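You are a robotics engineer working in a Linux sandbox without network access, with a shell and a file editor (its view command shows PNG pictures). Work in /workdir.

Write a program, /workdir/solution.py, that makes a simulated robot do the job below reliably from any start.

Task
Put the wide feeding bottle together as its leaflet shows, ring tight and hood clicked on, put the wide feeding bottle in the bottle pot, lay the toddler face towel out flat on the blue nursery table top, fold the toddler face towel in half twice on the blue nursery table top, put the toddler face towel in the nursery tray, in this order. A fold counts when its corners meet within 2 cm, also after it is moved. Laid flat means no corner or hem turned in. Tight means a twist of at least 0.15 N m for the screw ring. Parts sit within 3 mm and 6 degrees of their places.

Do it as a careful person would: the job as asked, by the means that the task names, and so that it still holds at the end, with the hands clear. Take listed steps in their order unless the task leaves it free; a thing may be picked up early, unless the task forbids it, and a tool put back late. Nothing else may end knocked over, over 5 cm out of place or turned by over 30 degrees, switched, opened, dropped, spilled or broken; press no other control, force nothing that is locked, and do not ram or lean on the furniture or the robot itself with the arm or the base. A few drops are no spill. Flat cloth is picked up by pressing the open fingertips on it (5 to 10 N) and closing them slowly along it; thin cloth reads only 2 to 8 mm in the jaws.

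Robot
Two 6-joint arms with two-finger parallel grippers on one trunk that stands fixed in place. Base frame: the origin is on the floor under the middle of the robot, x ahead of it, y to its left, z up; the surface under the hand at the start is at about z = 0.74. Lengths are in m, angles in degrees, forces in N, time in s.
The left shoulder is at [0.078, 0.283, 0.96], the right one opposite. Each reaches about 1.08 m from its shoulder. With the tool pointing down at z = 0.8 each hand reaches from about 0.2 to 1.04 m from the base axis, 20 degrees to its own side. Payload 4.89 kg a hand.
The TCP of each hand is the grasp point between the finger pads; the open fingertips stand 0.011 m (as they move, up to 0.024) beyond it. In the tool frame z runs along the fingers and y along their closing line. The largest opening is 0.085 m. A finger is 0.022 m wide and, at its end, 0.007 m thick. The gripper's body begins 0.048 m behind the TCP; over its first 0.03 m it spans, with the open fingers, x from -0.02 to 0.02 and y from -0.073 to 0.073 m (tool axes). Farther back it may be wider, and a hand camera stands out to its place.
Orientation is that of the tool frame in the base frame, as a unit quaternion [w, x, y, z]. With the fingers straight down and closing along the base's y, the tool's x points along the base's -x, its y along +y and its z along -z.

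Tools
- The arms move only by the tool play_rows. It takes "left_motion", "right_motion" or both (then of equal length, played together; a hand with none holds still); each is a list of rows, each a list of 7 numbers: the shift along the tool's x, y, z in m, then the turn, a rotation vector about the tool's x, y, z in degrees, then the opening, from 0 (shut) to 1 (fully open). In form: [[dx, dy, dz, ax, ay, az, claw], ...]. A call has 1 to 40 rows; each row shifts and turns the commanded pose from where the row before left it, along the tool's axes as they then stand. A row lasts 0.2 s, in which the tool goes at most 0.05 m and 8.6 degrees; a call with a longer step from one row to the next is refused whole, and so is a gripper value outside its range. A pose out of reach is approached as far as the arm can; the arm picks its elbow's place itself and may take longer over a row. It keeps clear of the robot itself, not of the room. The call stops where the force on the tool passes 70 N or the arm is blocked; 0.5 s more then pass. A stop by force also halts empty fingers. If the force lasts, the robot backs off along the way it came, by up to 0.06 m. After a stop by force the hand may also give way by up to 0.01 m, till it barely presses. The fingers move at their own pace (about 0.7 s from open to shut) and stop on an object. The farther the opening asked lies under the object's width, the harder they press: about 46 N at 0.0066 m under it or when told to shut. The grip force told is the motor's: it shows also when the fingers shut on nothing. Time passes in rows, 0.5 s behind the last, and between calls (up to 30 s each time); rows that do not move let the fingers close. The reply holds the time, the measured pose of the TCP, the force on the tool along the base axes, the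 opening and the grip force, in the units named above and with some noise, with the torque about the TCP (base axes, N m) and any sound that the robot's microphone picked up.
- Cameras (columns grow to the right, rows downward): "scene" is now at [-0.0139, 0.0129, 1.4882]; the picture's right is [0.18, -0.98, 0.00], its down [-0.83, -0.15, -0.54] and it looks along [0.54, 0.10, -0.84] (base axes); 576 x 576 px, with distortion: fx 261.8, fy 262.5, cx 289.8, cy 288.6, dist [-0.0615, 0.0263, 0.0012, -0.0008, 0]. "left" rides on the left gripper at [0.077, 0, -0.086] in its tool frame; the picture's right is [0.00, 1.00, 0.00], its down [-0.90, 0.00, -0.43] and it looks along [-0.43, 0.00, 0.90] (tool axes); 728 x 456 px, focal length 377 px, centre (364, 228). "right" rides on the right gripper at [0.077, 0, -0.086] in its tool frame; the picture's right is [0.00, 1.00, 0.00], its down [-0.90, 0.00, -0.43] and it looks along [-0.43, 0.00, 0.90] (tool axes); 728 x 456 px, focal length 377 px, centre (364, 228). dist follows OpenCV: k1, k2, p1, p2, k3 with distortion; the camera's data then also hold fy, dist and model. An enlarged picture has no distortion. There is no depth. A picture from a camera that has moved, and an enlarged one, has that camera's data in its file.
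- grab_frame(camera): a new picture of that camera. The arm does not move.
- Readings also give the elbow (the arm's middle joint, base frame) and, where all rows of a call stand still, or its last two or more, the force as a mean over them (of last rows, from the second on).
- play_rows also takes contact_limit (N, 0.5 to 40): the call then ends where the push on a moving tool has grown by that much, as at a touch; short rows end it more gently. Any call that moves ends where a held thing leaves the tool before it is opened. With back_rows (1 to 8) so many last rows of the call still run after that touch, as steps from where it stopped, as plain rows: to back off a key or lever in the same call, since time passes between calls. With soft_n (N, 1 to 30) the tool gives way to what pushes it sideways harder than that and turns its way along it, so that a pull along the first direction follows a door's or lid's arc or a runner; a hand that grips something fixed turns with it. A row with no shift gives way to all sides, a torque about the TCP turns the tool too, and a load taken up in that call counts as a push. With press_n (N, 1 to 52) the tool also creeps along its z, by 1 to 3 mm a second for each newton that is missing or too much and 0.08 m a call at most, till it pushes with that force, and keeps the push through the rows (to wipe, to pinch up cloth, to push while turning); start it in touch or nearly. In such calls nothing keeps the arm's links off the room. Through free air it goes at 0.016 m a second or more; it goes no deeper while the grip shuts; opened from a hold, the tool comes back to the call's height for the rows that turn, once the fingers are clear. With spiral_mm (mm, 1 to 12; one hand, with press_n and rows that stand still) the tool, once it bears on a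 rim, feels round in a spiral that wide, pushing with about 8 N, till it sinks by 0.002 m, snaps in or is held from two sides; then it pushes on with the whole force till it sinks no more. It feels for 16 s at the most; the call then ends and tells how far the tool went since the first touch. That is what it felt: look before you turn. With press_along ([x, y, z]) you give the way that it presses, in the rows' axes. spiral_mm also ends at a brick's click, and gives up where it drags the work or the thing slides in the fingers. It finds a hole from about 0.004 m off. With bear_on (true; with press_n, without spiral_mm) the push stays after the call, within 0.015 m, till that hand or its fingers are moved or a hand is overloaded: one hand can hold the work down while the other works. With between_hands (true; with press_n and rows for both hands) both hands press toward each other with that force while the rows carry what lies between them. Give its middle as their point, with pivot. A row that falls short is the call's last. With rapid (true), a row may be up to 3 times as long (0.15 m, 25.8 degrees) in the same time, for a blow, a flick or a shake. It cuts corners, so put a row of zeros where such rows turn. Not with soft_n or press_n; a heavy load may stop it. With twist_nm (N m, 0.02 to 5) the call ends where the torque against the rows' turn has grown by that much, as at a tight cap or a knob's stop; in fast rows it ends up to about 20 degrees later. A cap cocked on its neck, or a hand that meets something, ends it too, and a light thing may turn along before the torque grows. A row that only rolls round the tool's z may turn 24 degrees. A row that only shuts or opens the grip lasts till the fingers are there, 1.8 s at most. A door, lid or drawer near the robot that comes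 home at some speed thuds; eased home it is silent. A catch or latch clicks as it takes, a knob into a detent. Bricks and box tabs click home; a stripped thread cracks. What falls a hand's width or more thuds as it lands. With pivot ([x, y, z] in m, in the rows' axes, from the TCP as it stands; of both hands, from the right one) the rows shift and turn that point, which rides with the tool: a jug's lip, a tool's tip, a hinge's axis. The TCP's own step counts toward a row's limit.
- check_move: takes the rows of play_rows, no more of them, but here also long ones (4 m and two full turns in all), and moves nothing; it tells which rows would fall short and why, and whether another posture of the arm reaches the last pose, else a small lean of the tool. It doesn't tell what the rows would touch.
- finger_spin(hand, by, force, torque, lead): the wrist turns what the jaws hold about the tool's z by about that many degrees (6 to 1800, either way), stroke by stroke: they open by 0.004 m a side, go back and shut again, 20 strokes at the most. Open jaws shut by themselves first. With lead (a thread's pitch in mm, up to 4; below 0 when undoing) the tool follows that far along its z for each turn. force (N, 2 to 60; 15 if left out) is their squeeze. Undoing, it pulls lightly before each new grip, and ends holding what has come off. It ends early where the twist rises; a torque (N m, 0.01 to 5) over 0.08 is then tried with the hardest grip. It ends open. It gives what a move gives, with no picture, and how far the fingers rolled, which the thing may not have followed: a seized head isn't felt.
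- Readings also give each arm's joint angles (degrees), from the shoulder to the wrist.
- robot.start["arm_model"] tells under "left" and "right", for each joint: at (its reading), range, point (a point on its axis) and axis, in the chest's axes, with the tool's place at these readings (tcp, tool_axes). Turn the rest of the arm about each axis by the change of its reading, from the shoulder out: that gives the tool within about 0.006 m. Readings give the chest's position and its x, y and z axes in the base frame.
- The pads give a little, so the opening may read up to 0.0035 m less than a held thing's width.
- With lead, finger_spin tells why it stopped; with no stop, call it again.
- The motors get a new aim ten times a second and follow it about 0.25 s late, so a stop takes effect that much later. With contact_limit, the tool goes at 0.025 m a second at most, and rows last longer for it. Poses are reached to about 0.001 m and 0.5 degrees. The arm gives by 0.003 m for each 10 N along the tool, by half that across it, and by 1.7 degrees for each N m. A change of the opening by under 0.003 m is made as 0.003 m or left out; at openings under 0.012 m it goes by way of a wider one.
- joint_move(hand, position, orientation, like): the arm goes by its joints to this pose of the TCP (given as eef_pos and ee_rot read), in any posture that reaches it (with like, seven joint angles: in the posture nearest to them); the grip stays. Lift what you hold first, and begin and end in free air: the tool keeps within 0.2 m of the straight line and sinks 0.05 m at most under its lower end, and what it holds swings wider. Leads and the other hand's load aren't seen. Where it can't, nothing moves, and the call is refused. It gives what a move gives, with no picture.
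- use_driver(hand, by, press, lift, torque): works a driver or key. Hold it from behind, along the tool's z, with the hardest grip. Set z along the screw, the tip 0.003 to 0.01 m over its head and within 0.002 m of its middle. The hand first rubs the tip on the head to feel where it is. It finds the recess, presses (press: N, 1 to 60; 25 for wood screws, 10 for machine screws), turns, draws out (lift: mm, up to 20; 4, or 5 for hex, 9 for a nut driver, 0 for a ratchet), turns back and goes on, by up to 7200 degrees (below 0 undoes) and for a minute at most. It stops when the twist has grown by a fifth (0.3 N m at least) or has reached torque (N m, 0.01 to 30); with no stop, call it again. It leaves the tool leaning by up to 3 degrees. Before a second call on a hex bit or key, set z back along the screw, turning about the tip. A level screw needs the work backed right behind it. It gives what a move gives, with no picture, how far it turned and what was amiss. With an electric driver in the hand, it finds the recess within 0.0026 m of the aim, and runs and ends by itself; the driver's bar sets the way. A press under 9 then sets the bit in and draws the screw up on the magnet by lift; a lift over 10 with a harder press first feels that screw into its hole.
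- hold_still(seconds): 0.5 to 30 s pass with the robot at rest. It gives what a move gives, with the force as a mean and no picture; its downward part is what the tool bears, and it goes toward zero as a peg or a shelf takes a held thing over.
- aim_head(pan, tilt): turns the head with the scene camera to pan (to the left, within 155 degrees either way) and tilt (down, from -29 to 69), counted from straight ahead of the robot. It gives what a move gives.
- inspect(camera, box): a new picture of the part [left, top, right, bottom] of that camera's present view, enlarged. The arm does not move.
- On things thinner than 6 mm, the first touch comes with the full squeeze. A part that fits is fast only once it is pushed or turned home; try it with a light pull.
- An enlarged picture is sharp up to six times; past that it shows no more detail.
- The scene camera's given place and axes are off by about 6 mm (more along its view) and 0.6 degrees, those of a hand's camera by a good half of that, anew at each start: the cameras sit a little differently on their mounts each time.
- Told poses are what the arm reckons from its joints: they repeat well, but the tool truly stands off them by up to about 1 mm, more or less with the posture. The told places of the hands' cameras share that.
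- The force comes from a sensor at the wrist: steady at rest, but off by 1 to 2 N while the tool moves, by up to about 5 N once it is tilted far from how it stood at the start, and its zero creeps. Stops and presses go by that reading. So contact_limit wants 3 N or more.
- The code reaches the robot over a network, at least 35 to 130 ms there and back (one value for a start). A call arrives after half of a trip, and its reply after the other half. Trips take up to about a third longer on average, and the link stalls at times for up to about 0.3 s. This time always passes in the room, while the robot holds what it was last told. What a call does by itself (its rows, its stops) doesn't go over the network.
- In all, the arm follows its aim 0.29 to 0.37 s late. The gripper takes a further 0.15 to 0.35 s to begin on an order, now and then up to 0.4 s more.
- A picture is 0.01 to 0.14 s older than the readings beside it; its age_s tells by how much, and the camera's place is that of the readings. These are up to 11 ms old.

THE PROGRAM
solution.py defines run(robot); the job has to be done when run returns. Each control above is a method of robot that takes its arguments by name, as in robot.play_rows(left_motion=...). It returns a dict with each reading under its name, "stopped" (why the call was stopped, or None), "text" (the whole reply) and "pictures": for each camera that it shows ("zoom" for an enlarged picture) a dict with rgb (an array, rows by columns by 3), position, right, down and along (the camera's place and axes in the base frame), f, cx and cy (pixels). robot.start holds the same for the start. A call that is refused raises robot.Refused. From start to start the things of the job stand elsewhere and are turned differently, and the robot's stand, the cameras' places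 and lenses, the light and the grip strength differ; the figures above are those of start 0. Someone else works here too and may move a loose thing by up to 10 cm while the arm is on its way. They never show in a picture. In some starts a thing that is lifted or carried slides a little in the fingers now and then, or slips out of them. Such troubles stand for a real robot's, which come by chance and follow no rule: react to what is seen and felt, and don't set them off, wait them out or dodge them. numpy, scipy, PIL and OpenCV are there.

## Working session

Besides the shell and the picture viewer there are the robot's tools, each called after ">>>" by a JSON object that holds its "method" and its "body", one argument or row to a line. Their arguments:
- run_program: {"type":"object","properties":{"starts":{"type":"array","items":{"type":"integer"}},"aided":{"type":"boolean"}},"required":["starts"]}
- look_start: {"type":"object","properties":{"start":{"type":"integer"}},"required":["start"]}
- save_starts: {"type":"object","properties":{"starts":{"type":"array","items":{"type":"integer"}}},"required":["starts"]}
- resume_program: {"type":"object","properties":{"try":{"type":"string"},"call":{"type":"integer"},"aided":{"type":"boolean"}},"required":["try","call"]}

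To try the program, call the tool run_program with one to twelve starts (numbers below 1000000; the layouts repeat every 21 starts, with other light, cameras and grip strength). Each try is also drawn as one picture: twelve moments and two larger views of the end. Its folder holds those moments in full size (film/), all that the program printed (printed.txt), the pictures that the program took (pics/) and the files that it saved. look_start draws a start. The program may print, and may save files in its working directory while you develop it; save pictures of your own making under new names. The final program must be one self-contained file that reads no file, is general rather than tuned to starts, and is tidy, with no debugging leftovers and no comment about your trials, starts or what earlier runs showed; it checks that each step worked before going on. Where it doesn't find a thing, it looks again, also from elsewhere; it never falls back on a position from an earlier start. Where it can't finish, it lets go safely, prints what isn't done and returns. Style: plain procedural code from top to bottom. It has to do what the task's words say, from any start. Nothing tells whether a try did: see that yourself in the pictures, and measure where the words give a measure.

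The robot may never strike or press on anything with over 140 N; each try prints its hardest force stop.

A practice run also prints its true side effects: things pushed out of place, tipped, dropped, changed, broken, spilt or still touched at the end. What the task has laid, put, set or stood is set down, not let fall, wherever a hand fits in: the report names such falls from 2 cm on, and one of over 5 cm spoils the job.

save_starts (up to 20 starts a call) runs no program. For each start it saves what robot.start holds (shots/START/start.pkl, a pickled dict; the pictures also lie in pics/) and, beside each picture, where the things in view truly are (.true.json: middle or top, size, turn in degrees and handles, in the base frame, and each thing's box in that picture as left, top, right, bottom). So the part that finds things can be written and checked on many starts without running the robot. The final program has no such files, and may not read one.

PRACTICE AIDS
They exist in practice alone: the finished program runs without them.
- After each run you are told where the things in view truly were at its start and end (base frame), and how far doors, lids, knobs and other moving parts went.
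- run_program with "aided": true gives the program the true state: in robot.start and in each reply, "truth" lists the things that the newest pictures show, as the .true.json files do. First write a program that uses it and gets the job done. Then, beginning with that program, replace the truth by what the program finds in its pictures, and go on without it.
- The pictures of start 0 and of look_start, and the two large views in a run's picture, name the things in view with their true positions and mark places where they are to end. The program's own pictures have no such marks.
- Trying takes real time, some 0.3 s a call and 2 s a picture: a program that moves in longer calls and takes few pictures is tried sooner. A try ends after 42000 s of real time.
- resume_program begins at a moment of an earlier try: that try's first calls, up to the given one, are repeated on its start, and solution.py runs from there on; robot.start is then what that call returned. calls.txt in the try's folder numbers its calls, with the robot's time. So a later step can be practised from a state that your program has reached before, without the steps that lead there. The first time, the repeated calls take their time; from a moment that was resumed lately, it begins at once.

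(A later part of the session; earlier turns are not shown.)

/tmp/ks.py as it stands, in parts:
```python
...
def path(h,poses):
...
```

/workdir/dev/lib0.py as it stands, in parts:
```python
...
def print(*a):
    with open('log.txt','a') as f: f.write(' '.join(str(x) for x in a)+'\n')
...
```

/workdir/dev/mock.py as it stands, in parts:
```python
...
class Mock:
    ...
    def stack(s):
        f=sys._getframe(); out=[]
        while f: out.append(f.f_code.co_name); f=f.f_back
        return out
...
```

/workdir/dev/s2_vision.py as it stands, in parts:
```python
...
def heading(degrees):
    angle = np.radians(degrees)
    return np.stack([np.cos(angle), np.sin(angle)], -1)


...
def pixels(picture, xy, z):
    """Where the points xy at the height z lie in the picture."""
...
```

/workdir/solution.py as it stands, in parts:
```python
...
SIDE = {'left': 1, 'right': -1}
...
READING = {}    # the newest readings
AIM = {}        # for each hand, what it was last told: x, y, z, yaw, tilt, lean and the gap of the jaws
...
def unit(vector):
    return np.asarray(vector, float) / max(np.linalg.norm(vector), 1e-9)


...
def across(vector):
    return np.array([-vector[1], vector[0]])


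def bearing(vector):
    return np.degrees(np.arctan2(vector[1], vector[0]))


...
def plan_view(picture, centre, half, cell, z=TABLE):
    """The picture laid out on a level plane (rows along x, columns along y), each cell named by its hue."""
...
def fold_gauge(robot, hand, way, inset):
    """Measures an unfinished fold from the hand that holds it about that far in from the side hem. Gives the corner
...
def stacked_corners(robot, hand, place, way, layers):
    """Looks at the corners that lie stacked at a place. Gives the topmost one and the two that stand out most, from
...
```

View /tmp/ta.png

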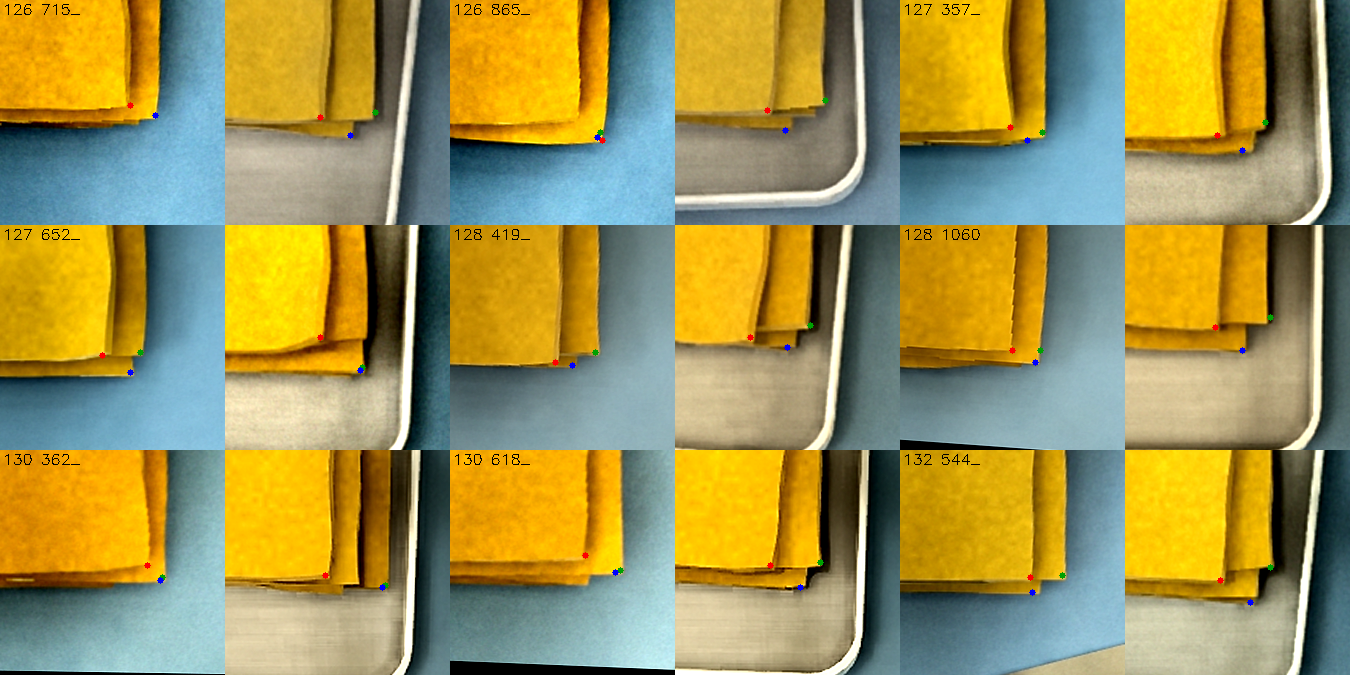

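View /tmp/tb.png

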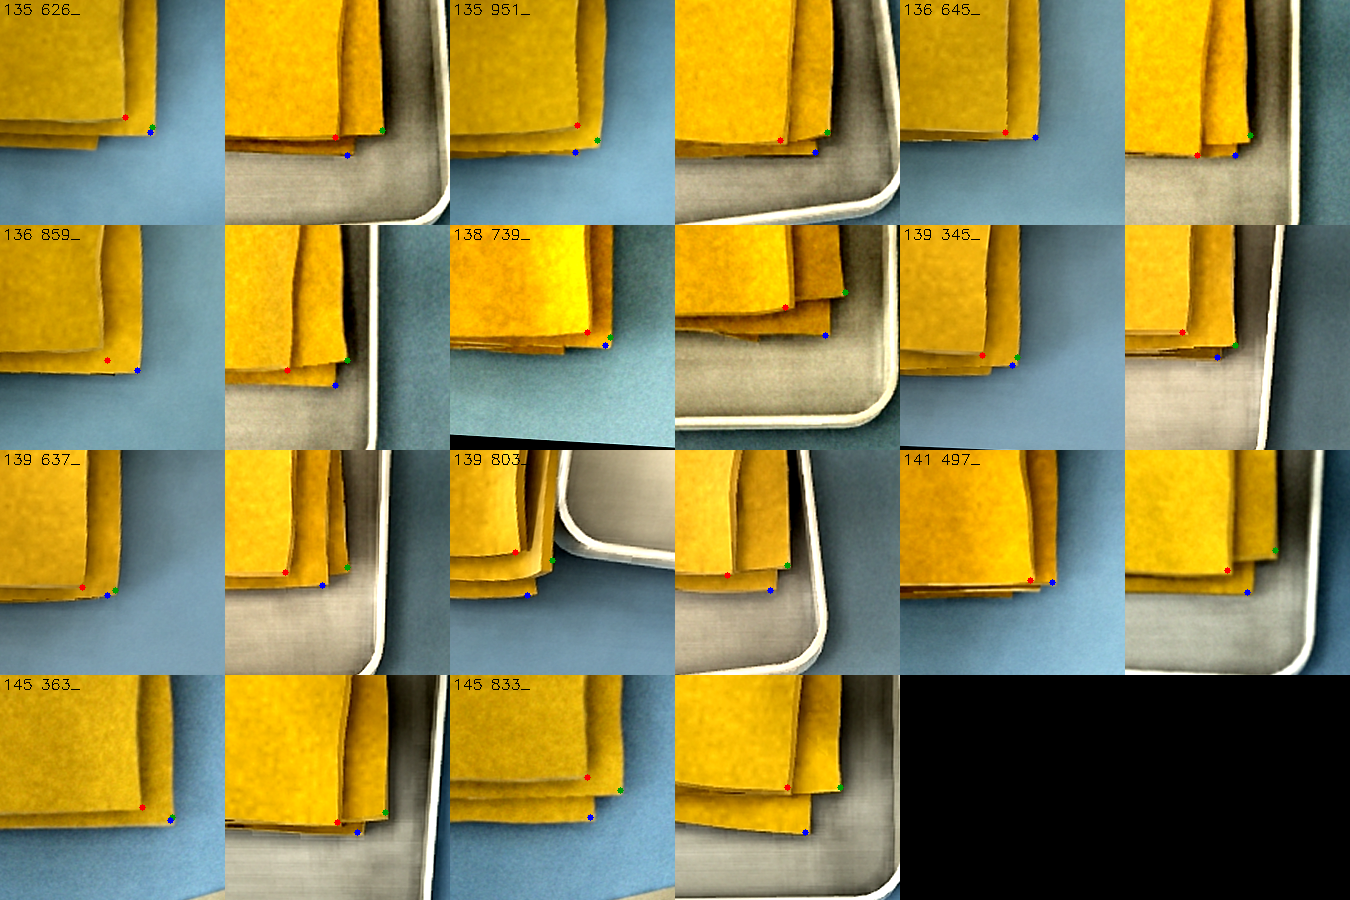

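```bash
cd /workdir
cp -r dev /tmp/dev_bak18; cat > dev/fa43.py <<'E'
import sys,json,glob,os,re,numpy as np,cv2
sys.path.insert(0,'/workdir'); import solution as m
from PIL import Image
RUN=sys.argv[1]
def meta(f):
    d=json.load(open(f[:-4]+'.json')); return {k:(np.array(v) if isinstance(v,list) else v) for k,v in d.items()}
def load(f): return dict(meta(f),rgb=np.array(Image.open(f).convert('RGB')))
def pose(p):
    z=.9028*p['along']-.43*p['down']; x=-.43*p['along']-.9028*p['down']; return p['position']-.077*x+.086*z,m.bearing(-x[:2])
def use(f,h):
    p=load(f); t,y=pose(p); m.READING[h+'_eef_pos']=t; m.AIM[h]=np.r_[t,y,0,0,0]
    m.hand_view=lambda r,hand,centre=None,half=.22,z=.74:m.plan_view(p,t[:2] if centre is None else centre,half,.001,z)
for sid in sys.argv[2:]:
    F=sorted(glob.glob(f'runs/{RUN}_start{sid}/pics/*.png'),key=lambda f:int(os.path.basename(f).split('_')[0])); K=[os.path.basename(f)[:-4].split('_')[1] for f in F]
    for i in range(4,len(F)):
        if K[i-3:i+1]==['left','right']*2:
            Z=[pose(meta(f))[0] for f in F[i-3:i+1]]
            if abs(Z[0][2]-.801)>.006 or abs(Z[1][2]-.801)>.006 or Z[2][2]<.85: continue
            hem=m.unit((Z[1]-Z[0])[:2]); way=m.across(hem); way*=-np.sign(way[0]); out=[]
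            for k,h in enumerate(m.HANDS):
                use(F[i-3+k],h); g=m.fold_gauge(None,h,way,(0.015*m.SIDE[h]+.0175)*hem)
                if g is None: out.append(None); continue
                use(F[i-1+k],h); s=m.stacked_corners(None,h,g[0],way,2)[:,::-1]; out.append(np.round(s[[0,2]]*1000).astype(int).tolist())
            print(sid,os.path.basename(F[i])[:4],'L top,under',out[0],'R',out[1],flush=True)
E
(timeout 200 python3 dev/fa43.py 043 126 127 128 130 132 135 > /tmp/fa.txt 2>&1 & timeout 200 python3 dev/fa43.py 043 136 138 139 141 143 145 > /tmp/fb.txt 2>&1; wait); cat /tmp/fa.txt /tmp/fb.txt; grep -n "PATIENCE" solution.py; grep -n "^def room_at" -A22 solution.py; grep -n "^def gap_to" -A14 solution.py; sed -n 373,400p dev/s5b_towel.py
```

```text
126 334_ L top,under [[-25, -35], [-9, -7]] R [[14, -53], [6, 2]]
126 535_ L top,under [[-18, -1], [-5, -8]] R [[18, 15], [19, 13]]
126 676_ L top,under [[-20, -2], [-6, -12]] R [[18, -1], [17, 0]]
126 826_ L top,under [[-22, 6], [-4, -6]] R [[18, 2], [17, 1]]
127 316_ L top,under [[-14, 2], [-2, -6]] R [[9, -1], [10, -3]]
127 476_ L top,under [[-22, 0], [-13, -16]] R [[22, 7], [22, 5]]
127 613_ L top,under [[-22, -3], [-7, -10]] R [[17, 7], [17, 6]]
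128 380_ L top,under [[-9, -12], [-1, -10]] R [[8, -1], [9, -2]]
128 528_ L top,under [[-22, -3], [-3, -14]] R [[21, 1], [22, -1]]
128 663_ L top,under [[-21, 5], [-9, -11]] R [[14, 3], [14, 3]]
128 765_ L top,under [[-22, -6], [-11, -14]] R [[22, -13], [22, -11]]
128 1021 L top,under [[-17, 0], [-1, -8]] R [[16, 4], [17, 2]]
130 321_ L top,under [[-15, -2], [2, -11]] R [[14, -4], [14, -7]]
130 579_ L top,under [[-18, -13], [-7, -18]] R [[17, 3], [17, 3]]
130 736_ L top,under [[-20, 8], [-5, -11]] R [[22, 2], [23, 1]]
130 1065 L top,under [[-15, -6], [0, -9]] R [[17, 6], [17, 6]]
132 503_ L top,under [[-19, -10], [-8, -8]] R [[11, 1], [10, 1]]
132 865_ L top,under [[-21, 0], [-10, -10]] R [[19, -8], [19, -8]]
135 278_ L top,under [[-24, -1], [-1, -7]] R [[20, -7], [20, -10]]
135 436_ L top,under [[-20, 9], [-1, -6]] R [[20, -12], [21, -13]]
135 586_ L top,under [[-16, 1], [-4, -9]] R [[15, -8], [15, -9]]
135 767_ L top,under [[-19, 7], [-2, -6]] R [[21, 2], [21, 0]]
135 908_ L top,under [[-21, -46], [-1, -6]] R [[18, -33], [18, -37]]
136 352_ L top,under [[-19, 9], [-1, -5]] R [[21, 1], [21, 0]]
136 606_ L top,under [[-19, -6], [-6, -8]] R [[16, -2], [17, -3]]
136 820_ L top,under [[-12, 5], [2, -5]] R [[9, 3], [9, 2]]
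136 973_ L top,under [[-19, 9], [-1, -7]] R [[17, 2], [17, 1]]
138 400_ L top,under [[-21, 7], [-3, -10]] R [[20, -5], [20, -6]]
138 543_ L top,under [[-13, -6], [0, -14]] R [[11, 7], [13, 4]]
138 699_ L top,under [[-15, -7], [0, -13]] R [[16, -4], [17, -5]]
138 859_ L top,under [[-20, -10], [0, -19]] R [[25, -8], [25, -8]]
138 1009 L top,under [[-8, -8], [0, -6]] R [[18, -11], [21, -8]]
139 303_ L top,under [[-21, -1], [-5, -8]] R [[18, 3], [19, 1]]
139 597_ L top,under [[-17, -12], [-3, -12]] R [[19, 3], [20, 2]]
139 761_ L top,under [[-12, 8], [2, -5]] R [[11, 7], [14, 3]]
139 923_ L top,under [[-19, -13], [-13, 29]] R [[3, -43], [8, -10]]
141 457_ L top,under [[-19, -6], [-4, -11]] R [[18, 1], [18, -3]]
141 894_ L top,under [[-20, -7], [-10, -8]] R [[17, 2], [17, 0]]
143 265_ L top,under [[-29, 15], [-9, 3]] R [[26, -5], [25, -5]]
143 412_ L top,under [[-18, 14], [-1, -3]] R [[23, -18], [22, -19]]
143 528_ L top,under [[-10, -37], [1, -6]] R [[3, -55], [3, -4]]
143 881_ L top,under [[-11, 7], [5, -15]] R [[19, -12], [18, -13]]
143 971_ L top,under [[-19, 5], [0, -5]] R [[19, -13], [17, -14]]
145 322_ L top,under [[-20, 4], [-8, -6]] R [[15, -3], [15, -4]]
145 651_ L top,under [[-28, -7], [-9, -7]] R [[22, -10], [22, -10]]
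145 790_ L top,under [[-22, -34], [-7, 0]] R [[7, -39], [7, -6]]
69:PATIENCE = 2400         # the time on the robot's clock after which the towel is not spread again
1616:        if READING['time'] > PATIENCE:
1834:    return spread < np.interp(PATIENCE - READING['time'], (400, 450, 900), (0.05, MEET + 0.004, MEET - 0.0005))
583:def room_at(xy, z, yaw, gap, but=()):
584-    """The least distance between a hand that points down and the things on the table."""
585-    discs = [((0, side * across), radius, over) for side in (-1, 1) for across, radius, over in
586-             ((gap / 2 + 0.004, 0.012, -0.022), (gap / 2 + 0.016, 0.017, 0.012), (0.053, 0.022, 0.043))]
587-    discs += [((0, 0), 0.045, 0.07), ((-0.077, 0), 0.04, 0.055)]
588-    room = 1.0
589-    for offset, radius, over in discs:
590-        centre, height = xy + turned(offset, yaw), z + over - TABLE
591-        for name in PLACE:
592-            heap = 0.03 * (name == 'basket' and 'bottle' not in MOUNTED)
593-            if name not in but and height < height_of(name) + heap + 0.004:
594-                outside = gap_to(name, centre)
595-                spare = {'leaflet': LEAFLET_LEAN * height, 'pot': 0.011 * (height > 0.065),
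596-                         'tray': max(0, -2 * outside - 0.005)}
597-                room = min(room, outside + spare.get(name, 0) - radius)
598-    return room
599-
600-
601-def grip_yaws(hand, name):
602-    """Two yaws at right angles between which the hand can roll round a part; the second is None without the room."""
603-    yaws = np.arange(-120, 121, 15)
604-    part = PARTS[name]
605-    rooms = np.array([room_at(PLACE[name][:2], TABLE + part['hold'], yaw, part['wide'], [name]) for yaw in yaws])
233:def gap_to(name, xy):
234-    """How far the points xy lie outside the footprint of a thing; behind the leaflet's foot counts as inside."""
235-    offset = turned(np.asarray(xy) - PLACE[name][:2], -PLACE[name][2])
236-    if name in ROUND:
237-        return np.linalg.norm(offset, axis=-1) - max(radius for _, radius in ROUND[name])
238-    beyond = np.abs(offset) - OBLONG[name][:2]
239-    if name == 'leaflet':
240-        beyond[..., 0] = -offset[..., 0]
241-    return np.linalg.norm(np.maximum(beyond, 0), axis=-1) + np.minimum(beyond.max(-1), 0)
242-
243-
244-def height_of(name):
245-    name = 'bottle' if name == 'pot' and 'bottle' in MOUNTED else name
246-    return max(height for height, _ in ROUND[name]) if name in ROUND else OBLONG[name][2]
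247-
                touch_ups = 0
                take_up(robot, outline, turn)
        if len(holders()) == 1 and take_diagonal(robot):
            take_long_hem(robot)
        if len(holders()) == 2:
            lay_flat(robot)
    raise GiveUp('the towel does not lie flat')
```

>>> {"method": "save_starts", "body": {
  "starts": [0]
}}

```text
shots/0: start.pkl, pics/000_scene.true.json, pics/000_right.true.json, pics/000_left.true.json
```

```bash
cd /workdir && grep -n "^REAL_TIME\|^PATIENCE" solution.py && cmp solution.py dev/final_41000.py && echo same
```

```text
69:PATIENCE = 2400         # the time on the robot's clock after which the towel is not spread again
70:REAL_TIME = 41000       # the real time after which the job is broken off
same
```

>>> {"method": "save_starts", "body": {
  "starts": [0]
}}

```text
shots/0: start.pkl, pics/000_scene.true.json, pics/000_right.true.json, pics/000_left.true.json
```

```bash
cd /workdir; cat > dev/fb43.py <<'E'
exec(open('/workdir/dev/fa43.py').read().split('for sid in')[0])
ims=[]
for sid in sys.argv[3:]:
    F=sorted(glob.glob(f'runs/{RUN}_start{sid}/pics/*.png'),key=lambda f:int(os.path.basename(f).split('_')[0])); K=[os.path.basename(f)[:-4].split('_')[1] for f in F]
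    Z=[pose(meta(f))[0] if k in m.HANDS else np.zeros(3) for f,k in zip(F,K)]
    for i in range(3,len(F)-1):
        if K[i] in m.HANDS and K[i-1]==K[i] and abs(Z[i-1][2]-.812)<.005 and Z[i][2]>.85:
            h=K[i]; use(F[i-1],h); y=m.AIM[h][3]; way=m.heading(y+90); way*=-np.sign(way[1]); g=m.fold_gauge(None,h,way,.06*m.heading(y))
            if g is None: continue
            for j in ([i,i+1] if K[i+1]==h else [i]):
                use(F[j],h); s=m.stacked_corners(None,h,g[0],way,4); print(sid,os.path.basename(F[j])[:9],j-i,'to go',round((g[0]-Z[i-1][:2])@way*1000),np.round(s*1000).astype(int).tolist(),flush=True)
                p=load(F[j]); ax=np.array([way,m.across(way)*np.sign(m.across(way)@-m.heading(y))]); G=np.stack(np.meshgrid(np.arange(-.11,.04,.001),np.arange(-.14,.03,.001)),-1)
                u=m.pixels(p,g[0]+G@ax,.76).astype(np.float32); im=cv2.remap(p['rgb'],u[...,0],u[...,1],cv2.INTER_CUBIC); im=np.clip((im.astype(float)-im.mean())*1.8+128,0,255).astype(np.uint8)
                for k,c in zip([*s,np.zeros(2)],((255,0,0),(0,160,0),(0,0,255),(0,0,0))): cv2.circle(im,tuple(((k+(.11,.14))/.001).astype(int).tolist()),2,c,-1)
                cv2.putText(im,f'{sid} {os.path.basename(F[j])[:4]}',(2,12),0,.4,(0,0,0),1); ims.append(im)
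while len(ims)%8: ims.append(ims[0]*0)
Image.fromarray(np.vstack([np.hstack(ims[i:i+8]) for i in range(0,len(ims),8)])).save(sys.argv[2])
E
(timeout 200 python3 dev/fb43.py 043 /tmp/ba.png 126 127 128 130 132 135 > /tmp/fa.txt 2>&1 & timeout 200 python3 dev/fb43.py 043 /tmp/bb.png 136 138 139 141 143 145 > /tmp/fb.txt 2>&1; wait); cat /tmp/fa.txt /tmp/fb.txt; python3 -c "
from PIL import Image;import numpy as np
Image.fromarray(np.vstack([np.array(Image.open(f)) for f in('/tmp/ba.png','/tmp/bb.png')])).save('/tmp/b.png')"; sed -n 1,16p dev/s5b_towel.py; grep -n "^def let_go" -A16 dev/s5b_towel.py
```

```text
126 361_left. 0 to go 53 [[-3, -16], [6, -10], [-21, 3]]
126 556_left. 0 to go 54 [[-13, -9], [1, -6], [-4, 0]]
126 697_left. 0 to go 52 [[-9, -6], [3, -4], [1, -1]]
126 847_left. 0 to go 52 [[3, 5], [2, 4], [2, 4]]
127 337_left. 0 to go 55 [[-12, -4], [1, -3], [0, -1]]
127 497_left. 0 to go 53 [[5, -20], [19, -14], [-12, 2]]
127 634_left. 0 to go 55 [[-15, -5], [-1, -6], [-8, 4]]
128 401_left. 0 to go 56 [[-12, 0], [4, -5], [-6, 1]]
128 549_left. 0 to go 55 [[-10, -5], [4, 2], [3, 3]]
128 788_left. 0 to go 57 [[-9, -4], [1, -2], [1, -2]]
128 1042_left 0 to go 56 [[-10, -3], [0, 1], [0, 1]]
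130 343_left. 0 to go 61 [[-5, -6], [0, -1], [0, -1]]
130 600_left. 0 to go 61 [[-10, -9], [4, -5], [-10, 1]]
130 1089_left 0 to go 62 [[9, -17], [22, -17], [-9, 0]]
132 525_left. 0 to go 54 [[-10, -1], [4, -4], [-6, 3]]
135 607_left. 0 to go 54 [[-6, -11], [5, -6], [5, -6]]
135 794_left. 0 to go 64 [[-7, -17], [11, -13], [3, -8]]
135 933_left. 0 to go 55 [[-7, -8], [2, -3], [-7, 2]]
136 381_left. 0 to go 69 [[-3, -15], [11, -8], [4, -4]]
136 627_left. 0 to go 60 [[-9, -1], [2, -1], [1, 0]]
136 841_left. 0 to go 61 [[-8, -3], [4, 0], [2, 1]]
136 1000_left 0 to go 64 [[-9, -15], [6, -3], [5, -2]]
138 421_left. 0 to go 59 [[-10, -9], [3, 2], [3, 2]]
138 570_left. 0 to go 63 [[-10, -14], [8, -7], [-2, -1]]
138 720_left. 0 to go 57 [[-11, -6], [-2, -2], [-3, -1]]
138 1030_left 0 to go 57 [[-1, -8], [19, -19], [-14, 2]]
139 325_left. 0 to go 54 [[-12, -6], [1, -2], [-10, 3]]
139 618_left. 0 to go 56 [[-13, -3], [0, -1], [-1, 0]]
139 784_left. 0 to go 54 [[-16, -11], [-2, -6], [-8, 5]]
141 478_left. 0 to go 52 [[-6, -4], [2, -3], [2, -3]]
141 915_left. 0 to go 51 [[-3, -6], [8, -13], [-6, -1]]
143 287_left. 0 to go 55 [[-7, -5], [5, -1], [2, 1]]
145 343_left. 0 to go 57 [[-8, -3], [4, 2], [2, 4]]
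145 672_left. 0 to go 59 [[-2, -10], [8, -13], [-20, 1]]
145 815_left. 0 to go 60 [[-8, -17], [5, -13], [-6, -1]]


# ---------------------------------------------------------------- pinching cloth

def spot_grip(spot, yaw):
    """A pinch that closes on a spot from both sides."""
    return {'start': spot, 'end': spot, 'yaw': yaw, 'lean': 0.0, 'gap': PINCH_GAP}


def edge_grip(point, inward, yaw, lean=0.0, flap=FLAP, gap=PINCH_GAP):
    """A pinch of an edge at a point: one finger pins the cloth a flap's length in, and the other, which the lean
    brings lower, sweeps up to it."""
    return {'start': point + inward * (flap - gap / 2), 'end': point + inward * (flap - 0.003), 'yaw': yaw, 'gap': gap,
            'lean': lean * np.sign(inward @ heading(yaw + 90))}
```

View /tmp/b.png

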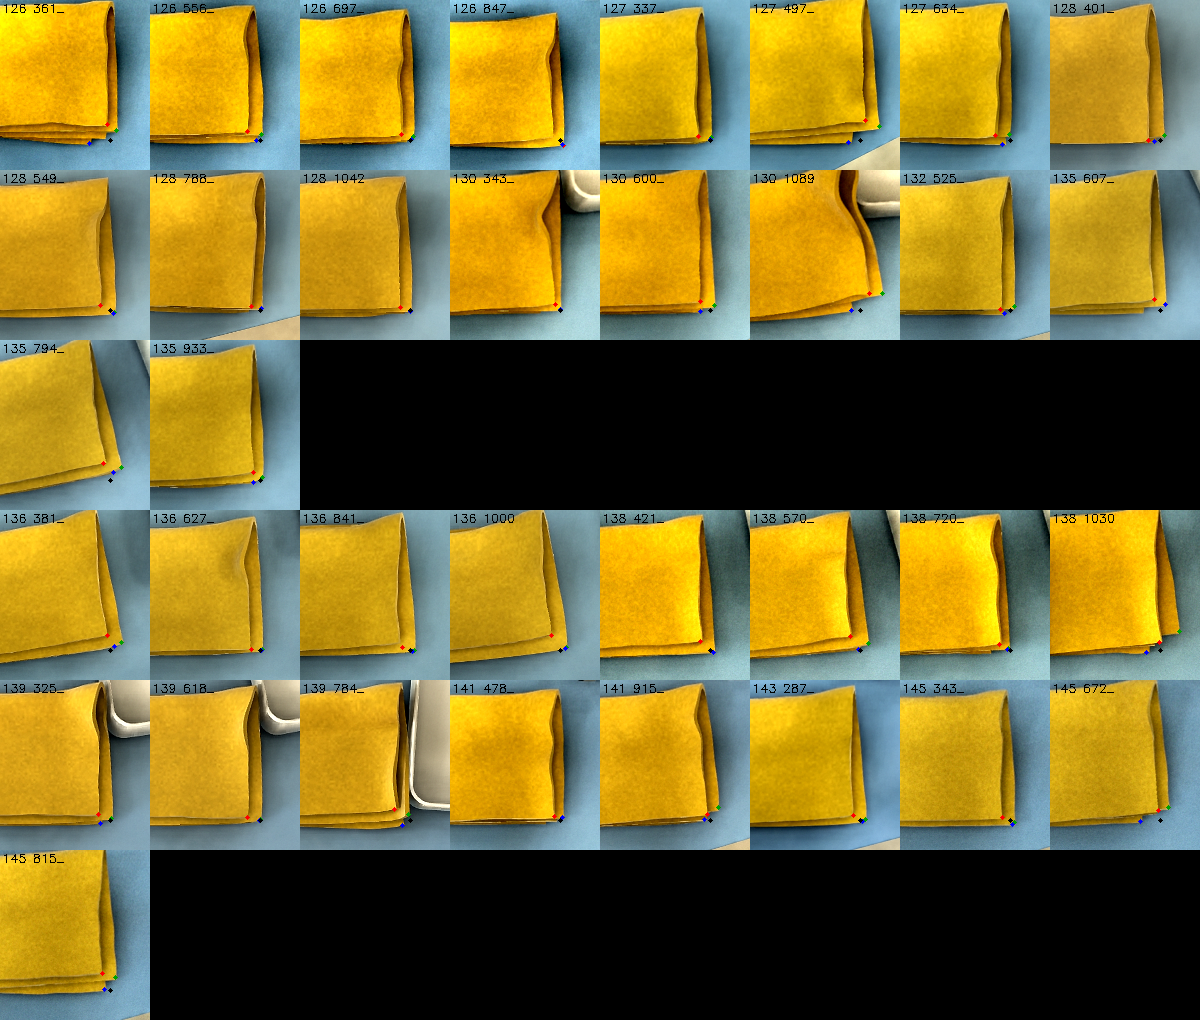

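```bash
cd /workdir && grep -h "stacked_corners" runs/042_start112/log.txt | tail -4 | cut -c1-200; for d in runs/042_*; do echo "== $d"; grep -B0 -A3 "stacked_corners_put_in_tray\|stacked_corners<put_in_tray\|stacked_corners.*put_in_tray" $d/log.txt | grep -v "^#" | cut -c1-170 | head -12; done; cat dev/tr.py | head -30
```

```text
#402 PIC 402_l_stacked_corners_fold_across
    stacked_corners l at(495,-220) (-16,-3) (-5,-4) (-8,2)
#422 PIC 422_r_stacked_corners_put_in_tray
    stacked_corners r at(697,-469) (-26,-15) (-10,-5) (-13,-3)
== runs/042_start108
== runs/042_start110
== runs/042_start112
    stacked_corners r at(697,-469) (-26,-15) (-10,-5) (-13,-3)
    put_in_tray => 17
TOWEL DONE
== runs/042_start113
    stacked_corners r at(487,-401) (-27,-8) (-2,-10) (-7,-1)
    put_in_tray => 23
== runs/042_start116
    stacked_corners r at(418,-445) (-18,-4) (1,-8) (-3,-5)
    put_in_tray => 17
TOWEL DONE
== runs/042_start119
    stacked_corners r at(592,-336) (-17,-4) (-2,-9) (-5,-5)
    put_in_tray => 14
TOWEL DONE
== runs/042_start121
    stacked_corners r at(547,-411) (-19,-10) (1,-19) (-7,-6)
    put_in_tray => 20
--
    stacked_corners r at(548,-410) (-16,-12) (0,-8) (-5,-5)
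    put_in_tray => 14
TOWEL DONE
== runs/042_start123
    stacked_corners r at(760,-337) (-19,-3) (2,-10) (0,-7)
    put_in_tray => 20
"""corner offsets (along way; toward near side) from the bottom corner, on the table and in the tray"""
import sys,pickle,glob,re,numpy as np,cv2
src=''.join(open('/workdir/dev/'+f).read() for f in('s1_head.py','s2_vision.py','s3_move.py','s5a_cloth.py','s5b_towel.py','s5c_fold.py')); exec(src)
def own(f):
    p,tr,st=pickle.load(open(f,'rb')); c=[np.array(q['own_corners']) for q in tr or [] if 'own_corners' in q]
    return (c[0] if c else None),st
for d in sys.argv[1:]:
    fs=sorted(glob.glob(d+'/*.pkl'))
    for i,f in enumerate(fs):
        if not re.search('pinch_(grip_folded|put_in_tray)',f): continue
        later=[g for g in fs[i+1:i+5] if 'look_at_towel' in g]
        if not later or not any('lay_folded' in g for g in fs[i+1:i+3]): continue
        c0,s0=own(f); c1,_=own(later[0]); _,s1=own(fs[i+1]); order=np.argsort(c0[:,2])
        out=[]
        for c,s in((c0,s0),(c1,s1)):
            way=heading(s['AIM']['right'][3]+90); way*=-np.sign(way[1]); ax=np.array([way,-across(way)])
            out.append(((c[order,:2]-c[order[0],:2])@ax.T*1000))
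        fm=lambda a:' '.join('(%3.0f,%3.0f)'%tuple(v) for v in a[1:])
        print(d[5:].ljust(12),'table',fm(out[0]),'%2.0f'%spread_of(out[0]),'tray',fm(out[1]),'%2.0f'%spread_of(out[1]),'change',fm(out[1]-out[0]),'jaws %.1f'%(1000*s0['R']['right_opening']),'lean %.0f'%s1['AIM']['right'][5],'turn %.0f'%(s1['AIM']['right'][3]-s0['AIM']['right'][3]), (c1[order,2]*1000).round().astype(int))
```

```bash
cd /workdir && cat > /tmp/t42.py <<'E'
import sys,glob,pickle,os,numpy as np,cv2
sys.path.insert(0,'/workdir'); import solution as m
from PIL import Image
ims=[]
for f in sorted(glob.glob('runs/042_*/*stacked_corners_put_in_tray.pkl')):
    p=pickle.load(open(f,'rb')); p=p if 'along' in p else p.get('picture',p)
    if 'rgb' not in p: p['rgb']=np.array(Image.open(f[:-4]+'.jpg'))
    p={k:(np.array(v) if isinstance(v,list) else v) for k,v in p.items()}
    z=.9028*p['along']-.43*p['down']; x=-.43*p['along']-.9028*p['down']; t=p['position']-.077*x+.086*z; y=m.bearing(-x[:2]); way=m.heading(y-90); place=t[:2]-.03*m.heading(y)
    m.AIM['right']=np.r_[t,y,0,0,0]; m.hand_view=lambda r,h,c,half,z:m.plan_view(p,c,half,.001,z); s=m.stacked_corners(None,'right',place,way,5)
    print(f[5:25],np.round((s[1:]-s[0])*1000).astype(int).tolist())
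E
python3 /tmp/t42.py; grep -n "lean" runs/042_start112/solution.py | grep -n "18 \*\|17 \*"
```

```text
32:1775:    back, hang, floor, lean = heading(yaw + 90), length - 0.03, TABLE + 0.004, 18 * np.sign(AIM['right'][5])
Traceback (most recent call last):
  File "/tmp/t42.py", line 6, in <module>
    p=pickle.load(open(f,'rb')); p=p if 'along' in p else p.get('picture',p)
                                                          ^^^^^
AttributeError: 'tuple' object has no attribute 'get'
```

```bash
cd /workdir && timeout 100 python3 dev/tr.py runs/02[2-9]_* runs/03[5-9]_* 2>&1 | cut -c1-200; grep -n "^def let_go" -A14 solution.py | head -20
```

```text
027_start1   table ( 11,  4) ( 20,  2) (  6,  5) 20 tray (  0,  4) ( 11, -5) ( -5,  5) 19 change (-11,  0) ( -9, -8) (-11,  0) jaws 16.5 lean -28 turn 12 [747 753 760 767]
027_start10  table (  6, 15) ( 30,  6) (  9,-12) 30 tray (-20, 29) (  6, 19) (-14,  5) 35 change (-26, 14) (-24, 14) (-23, 17) jaws 11.9 lean -28 turn 10 [748 747 756 767]
027_start16  table ( 13,  2) ( 27, -3) ( 18,-22) 28 tray (  4,  1) ( 21,-12) (  7,-20) 24 change ( -9, -1) ( -6, -9) (-10,  2) jaws 12.3 lean -28 turn -30 [747 752 757 770]
027_start5   table ( 11,  1) ( 23, -0) (  9,-19) 23 tray ( -0,  5) ( 14, -7) ( -1,-10) 18 change (-11,  4) ( -9, -6) (-10,  9) jaws 16.0 lean -28 turn 0 [747 752 758 769]
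028_start14  table ( 10, -6) (  9,  5) ( -1,  2) 14 tray (  4, -3) (  5, -1) (-11,  8) 19 change ( -6,  4) ( -4, -5) (-11,  6) jaws 13.7 lean -28 turn 6 [747 752 760 765]
028_start15  table ( 12, -8) ( 14, -2) (  7, -3) 15 tray (-19,  3) (-15, -1) (-22, -2) 22 change (-31, 10) (-29,  1) (-29,  1) jaws 13.2 lean -28 turn -6 [748 754 759 766]
028_start17  table ( 10, -1) ( 20, -6) (  5, -2) 21 tray ( -2,  2) (  8,-10) ( -8,  1) 20 change (-12,  3) (-11, -5) (-12,  3) jaws 15.2 lean -28 turn -15 [747 755 759 767]
037_start15  table ( 13, -7) ( 14, -1) (  7, -3) 15 tray ( -2, -0) (  2, -2) (-10,  3) 13 change (-15,  7) (-12, -1) (-18,  6) jaws 13.9 lean -28 turn -6 [748 754 760 766]
038_start67  table ( 11, -9) ( 17, -4) (  2, -1) 17 tray ( -2,  1) (  1,  1) (-19, 11) 22 change (-13, 10) (-16,  5) (-21, 12) jaws 12.7 lean -28 turn -0 [747 753 763 765]
038_start70  table (  8,  8) ( 11,  4) ( -4,  2) 14 tray ( -1,  9) ( -1, -2) (-14,  3) 14 change ( -9,  1) (-12, -6) (-10,  0) jaws 13.2 lean -28 turn 3 [749 754 761 769]
038_start72  table ( 10, -7) ( 10,  3) ( -3, -1) 15 tray (  9,-13) (  0,  0) (-16,  4) 30 change ( -1, -5) (-10, -3) (-13,  4) jaws 13.9 lean -28 turn 24 [747 753 757 775]
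038_start74  table (  6, -5) (  7, -2) (-10,  1) 17 tray (  7, -7) ( -2, -0) (-17,  9) 29 change (  1, -1) ( -9,  2) ( -7,  8) jaws 14.0 lean -28 turn 15 [747 754 758 767]
434:def let_go(robot, hands, gap=PINCH_GAP):
435-    """Opens the hands, draws them back along their fingers and lifts them."""
436-    outs = {hand: AIM[hand][:3] - 0.045 * tool_axes(AIM[hand])[:, 2] for hand in hands}
437-    play(robot, [{hand: to(gap=gap) for hand in hands},
438-                 {hand: to(out, out[2], tilt=AIM[hand][4], lean=AIM[hand][5], step=0.015)
439-                  for hand, out in outs.items()},
440-                 {hand: to(out, max(out[2], TRAVEL)) for hand, out in outs.items()}])
441-
442-
443-# ---------------------------------------------------------------- looking
444-
445-def camera_shift(picture, hand):
446-    """How far a hand's camera sits off its given place, in the tool's axes, by where it shows the open finger pads."""
447-    edges = [((0.008, 0, 0.0105), (-0.008, 0, 0.0105), (0, -1, 0)),
448-             ((-0.011, 0, 0.005), (-0.011, 0, -0.018), (0, -1, 0)),
--
1867:def let_go_safely(robot):
1868-    """Lowers what the hands hold till it rests, and opens them; of two that hold one thing, one lets go first."""
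1869-    shut = sorted((hand for hand in HANDS if AIM[hand][6] < 0.001), key=lambda hand: (hand in HELD, tcp(hand)[2]))
1870-    for hand in shut[:-1]:
```

```bash
cd /workdir && for r in 028_start14 038_start72; do echo "== $r"; sed -n '/^def lay_folded/,/^def do_towel/p' runs/$r/solution.py | grep -v '^\s*$' | grep -n "lean\|end\b\|start\|grip\|let_go" | cut -c1-190; done; echo; for d in runs/039_*; do echo "== $d"; grep -v "^#" $d/log.txt | grep -i "variant\|MOVE\|before\|after\|change" | cut -c1-200 | head -14; done; cat dev/x9.py | head -60
```

```text
== 028_start14
2:    """Lifts the folded towel by its last fold and lays it on the tray's floor, loose ends first. The hand leans back
3:    as far as makes up for how the layers shift on each other in the bend."""
4:    back, hang, floor, lean = heading(yaw + 90), length - 0.03, TABLE + 0.004, 28 * np.sign(AIM['right'][5])
5:    end = middle + back * (length / 2 - 0.046)
6:    start, high = end - back * (hang + 0.02), TABLE + hang + 0.08
7:    if 'pot' in PLACE and gap_to('pot', np.linspace(AIM['right'][:2], start, 20)).min() < 0.09:
10:       to(z=high, step=0.03), to(start, high, yaw, lean=lean, step=0.03), to(), to(), to(z=floor + hang + 0.006, step=0.015),
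11:       to(start + 0.03 * back, floor + hang - 0.019, lean=lean, step=0.015), to(end, floor + 0.046, lean=lean, step=0.015), to())
13:    let_go(robot, ['right'], 0.04)
15:def grip_folded(robot):
22:        grip = edge_grip(left, unit(right - left), bearing(across(right - left)), 10, 0.06, FULLY_OPEN)
23:        hover(robot, {'right': grip}, 0.83)
24:        if pinch(robot, {'right': grip}, TABLE + 0.04) and jaws('right') > 0.0085:
26:        let_go(robot, ['right'], FULLY_OPEN)
30:    length, yaw = grip_folded(robot), (PLACE['tray'][2] + 45) % 90 - 45
== 038_start72
2:    """Lifts the folded towel by its last fold and lays it on the tray's floor, loose ends first. The hand leans back
3:    as far as makes up for how the layers shift on each other in the bend. A thin pinch leaves the lowest layer more
5:    back, hang, floor, lean = heading(yaw + 90), length - 0.03, TABLE + 0.004, 28 * np.sign(AIM['right'][5])
6:    end = middle + back * (length / 2 - 0.046)
7:    start = end - back * (hang + np.interp(jaws('right'), (0.0132, 0.015), (0.009, 0.017)))
9:    if 'pot' in PLACE and gap_to('pot', np.linspace(AIM['right'][:2], start, 20)).min() < 0.09:
12:       to(z=high, step=0.03), to(start, high, yaw, lean=lean, step=0.03), to(), to(), to(z=floor + hang + 0.006, step=0.015),
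13:       to(start + 0.03 * back, floor + hang - 0.019, lean=lean, step=0.015), to(end, floor + 0.046, lean=lean, step=0.015), to())
15:    let_go(robot, ['right'], 0.04)
17:def grip_folded(robot):
24:        grip = edge_grip(left, unit(right - left), bearing(across(right - left)), 10, 0.06, FULLY_OPEN)
25:        hover(robot, {'right': grip}, 0.83)
26:        if pinch(robot, {'right': grip}, TABLE + 0.04) and jaws('right') > 0.0085:
28:        let_go(robot, ['right'], FULLY_OPEN)
32:    length, yaw = grip_folded(robot), (PLACE['tray'][2] + 45) % 90 - 45

== runs/039_start102
    change_hands length 0.147
MOVE thin right 0.0088
MOVE thin right 0.0092
MOVE no room near
MOVE left 0.06 17 12 table jaws 11.9 inward 0.2,-1
MOVE thin right 0.0109
MOVE right 0.06 10 -12 table jaws 11.6 inward -0.4,0.9
MOVE near 0.06 20 -18 tray jaws 13.9 inward 0.9,0.3
== runs/039_start88
    change_hands length 0.169
    change_hands length 0.335
    change_hands length 0.348
    change_hands length 0.348
    change_hands length 0.314
== runs/039_start90
    change_hands length 0.164
    change_hands length 0.316
MOVE near 0.05 15 12 table jaws 11.6 inward 1,-0.2
MOVE thin right 0.0104
MOVE thin right 0.0108
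MOVE thin left 0.0108
MOVE left 0.06 17 12 table jaws 12.8 inward -0.1,-1
MOVE thin near 0.0088
MOVE near 0.06 10 -12 table jaws 12.0 inward 1,0.2
MOVE thin right 0.0112
MOVE right 0.06 20 -3 tray jaws 12.0 inward -0.1,1
== runs/039_start93
    change_hands length 0.181
    change_hands length 0.317
MOVE thin right 0.0088
MOVE thin right 0.0099
MOVE thin near 0.0083
MOVE thin near 0.0091
MOVE left 0.06 17 12 table jaws 12.0 inward -0,-1
MOVE thin right 0.0112
MOVE thin right 0.0112
MOVE thin near 0.0109
MOVE near 0.06 20 1 tray jaws 14.4 inward 1,0.3
== runs/039_start95
    change_hands length 0.157
    change_hands length 0.267
    change_hands length 0.248
    change_hands length 0.276
    change_hands length 0.290
    change_hands length 0.298
    change_hands length 0.217
    change_hands length 0.330
== runs/039_start97
    change_hands length 0.250
MOVE no room right
MOVE thin near 0.0088
MOVE thin near 0.0092
MOVE left 0.06 17 12 table jaws 14.0 inward 0,-1
MOVE thin right 0.0108
MOVE right 0.06 10 -12 table jaws 12.0 inward -0.3,1
MOVE near 0.06 20 8 tray jaws 12.8 inward 1,0.1
def clear_parts(robot):
    tray=PLACE['tray'][:2]
    names={v:k for k,v in _SHORT.items()}
    for i,n in enumerate(['sleeve','vent','teat','ring','hood']):
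        fast=dict(step=0.045 if n=='teat' else 0.13,turn=20)
        t=TRUTH.get(names[n]); c=np.array(t['centre'][:2]) if t else PLACE[n][:2]
        h='right' if reach('right',c)<0.86 else 'left'
        park(robot,[o for o in HANDS if o!=h]); z=TABLE+PARTS[n]['hold']; yaw=grip_yaws(h,n)[0]
        d=np.array([SCENE['edge'][0]+0.17+0.065*i,tray[1]-0.21 if h=='right' else PLACE['basket'][1]+0.22])
        go(robot,h,to(c,0.91,yaw,PARTS[n]['wide'],**fast),to(),to(z=z,step=0.05),to(),to(gap=0),to(z=0.92,step=0.6*fast['step']),to(d,0.92,0,**fast),to(),to(z=z+0.004,step=0.06),to(),to(gap=0.08),to(z=0.91,step=0.08),rapid=True)
        MOUNTED.append(n); PLACE.pop(n,None)
    try:
        h=close_on(robot,'bottle',False)[0]
        if h=='left':
            set_down(robot,h); close_on(robot,'bottle',False)
        ROUND['bottle']+=[(0.159,0.0125)]
        return put_in_pot(robot)
    except GiveUp as e:
        log('GIVEUP',e); MOUNTED.append('bottle'); PLACE.pop('bottle',None)
CAP=6000
def move_folded(robot,edge,flap,lean,turn,tray=False):
    for attempt in range(2):
        box=folded_box(robot,TOWEL[0]/2,TOWEL[1]/2,4)
        if box is None: log('MOVE no box'); return False
        mids={'left':box[::2].mean(0),'right':box[1::2].mean(0),'near':box[:2].mean(0),'far':box[2:].mean(0)}
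        point,other=mids[edge],mids[{'left':'right','right':'left','near':'far'}[edge]]
        inward,length=unit(other-point),np.linalg.norm(other-point)
        yaw=bearing(across(inward)*(-1 if edge=='right' else 1))
        gap=FULLY_OPEN if edge=='left' else flap+0.022
        grip=edge_grip(point,inward,yaw,10+2*attempt,flap,gap)
        if not can_grip('right',grip) or inside_table(point-0.03*inward)<0: log('MOVE no room',edge); return None
        hover(robot,{'right':grip},0.83)
        if pinch(robot,{'right':grip},TABLE+0.04) and jaws('right')>0.0112: break
        log('MOVE thin',edge,jaws('right'))
        let_go(robot,['right'],FULLY_OPEN)
    else: return None
    middle=towel_place()[0]
    if tray:
        middle=PLACE['tray'][:2]; turn=(PLACE['tray'][2]-AIM['right'][3]+45)%90-45
    log('MOVE',edge,flap,lean,round(turn),'tray' if tray else 'table','jaws',round(1000*jaws('right'),1),'inward',_r(inward,1))
    back,hang,floor=turned(-inward,turn),length-flap+0.03,TABLE+0.004*tray
    lean*=np.sign(AIM['right'][5]); yaw=AIM['right'][3]+turn
    end=middle+back*(length/2-flap+0.014)
    start=end-back*(hang+0.011)
    high=TABLE+hang+(0.08 if tray else 0.03)
    go(robot,'right',to(AIM['right'][:2]+inward*hang/2,TABLE+hang,step=0.015),
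       to(z=high,step=0.03),to(start,high,yaw,lean=lean,step=0.03),to(),to(),to(z=floor+hang+0.006,step=0.015),
       to(start+0.03*back,floor+hang-0.019,lean=lean,step=0.015),to(end,floor+0.046,lean=lean,step=0.015),to())
    shot(robot,['right'])
    let_go(robot,['right'],0.04 if edge=='left' else 0.06)
    return True
def experiment(robot):
    _stages()
    begin(robot)
    which=int(abs(robot.start['left_eef_pos'][1])*1e4)%2
    clear_parts(robot); log('CLEARED')
    a,b=('right','near')[::1-2*which]
    try:
        for anew in (False,False,True,False):
            offsets=fold_lengthwise(robot,spread_towel(robot,anew))
```

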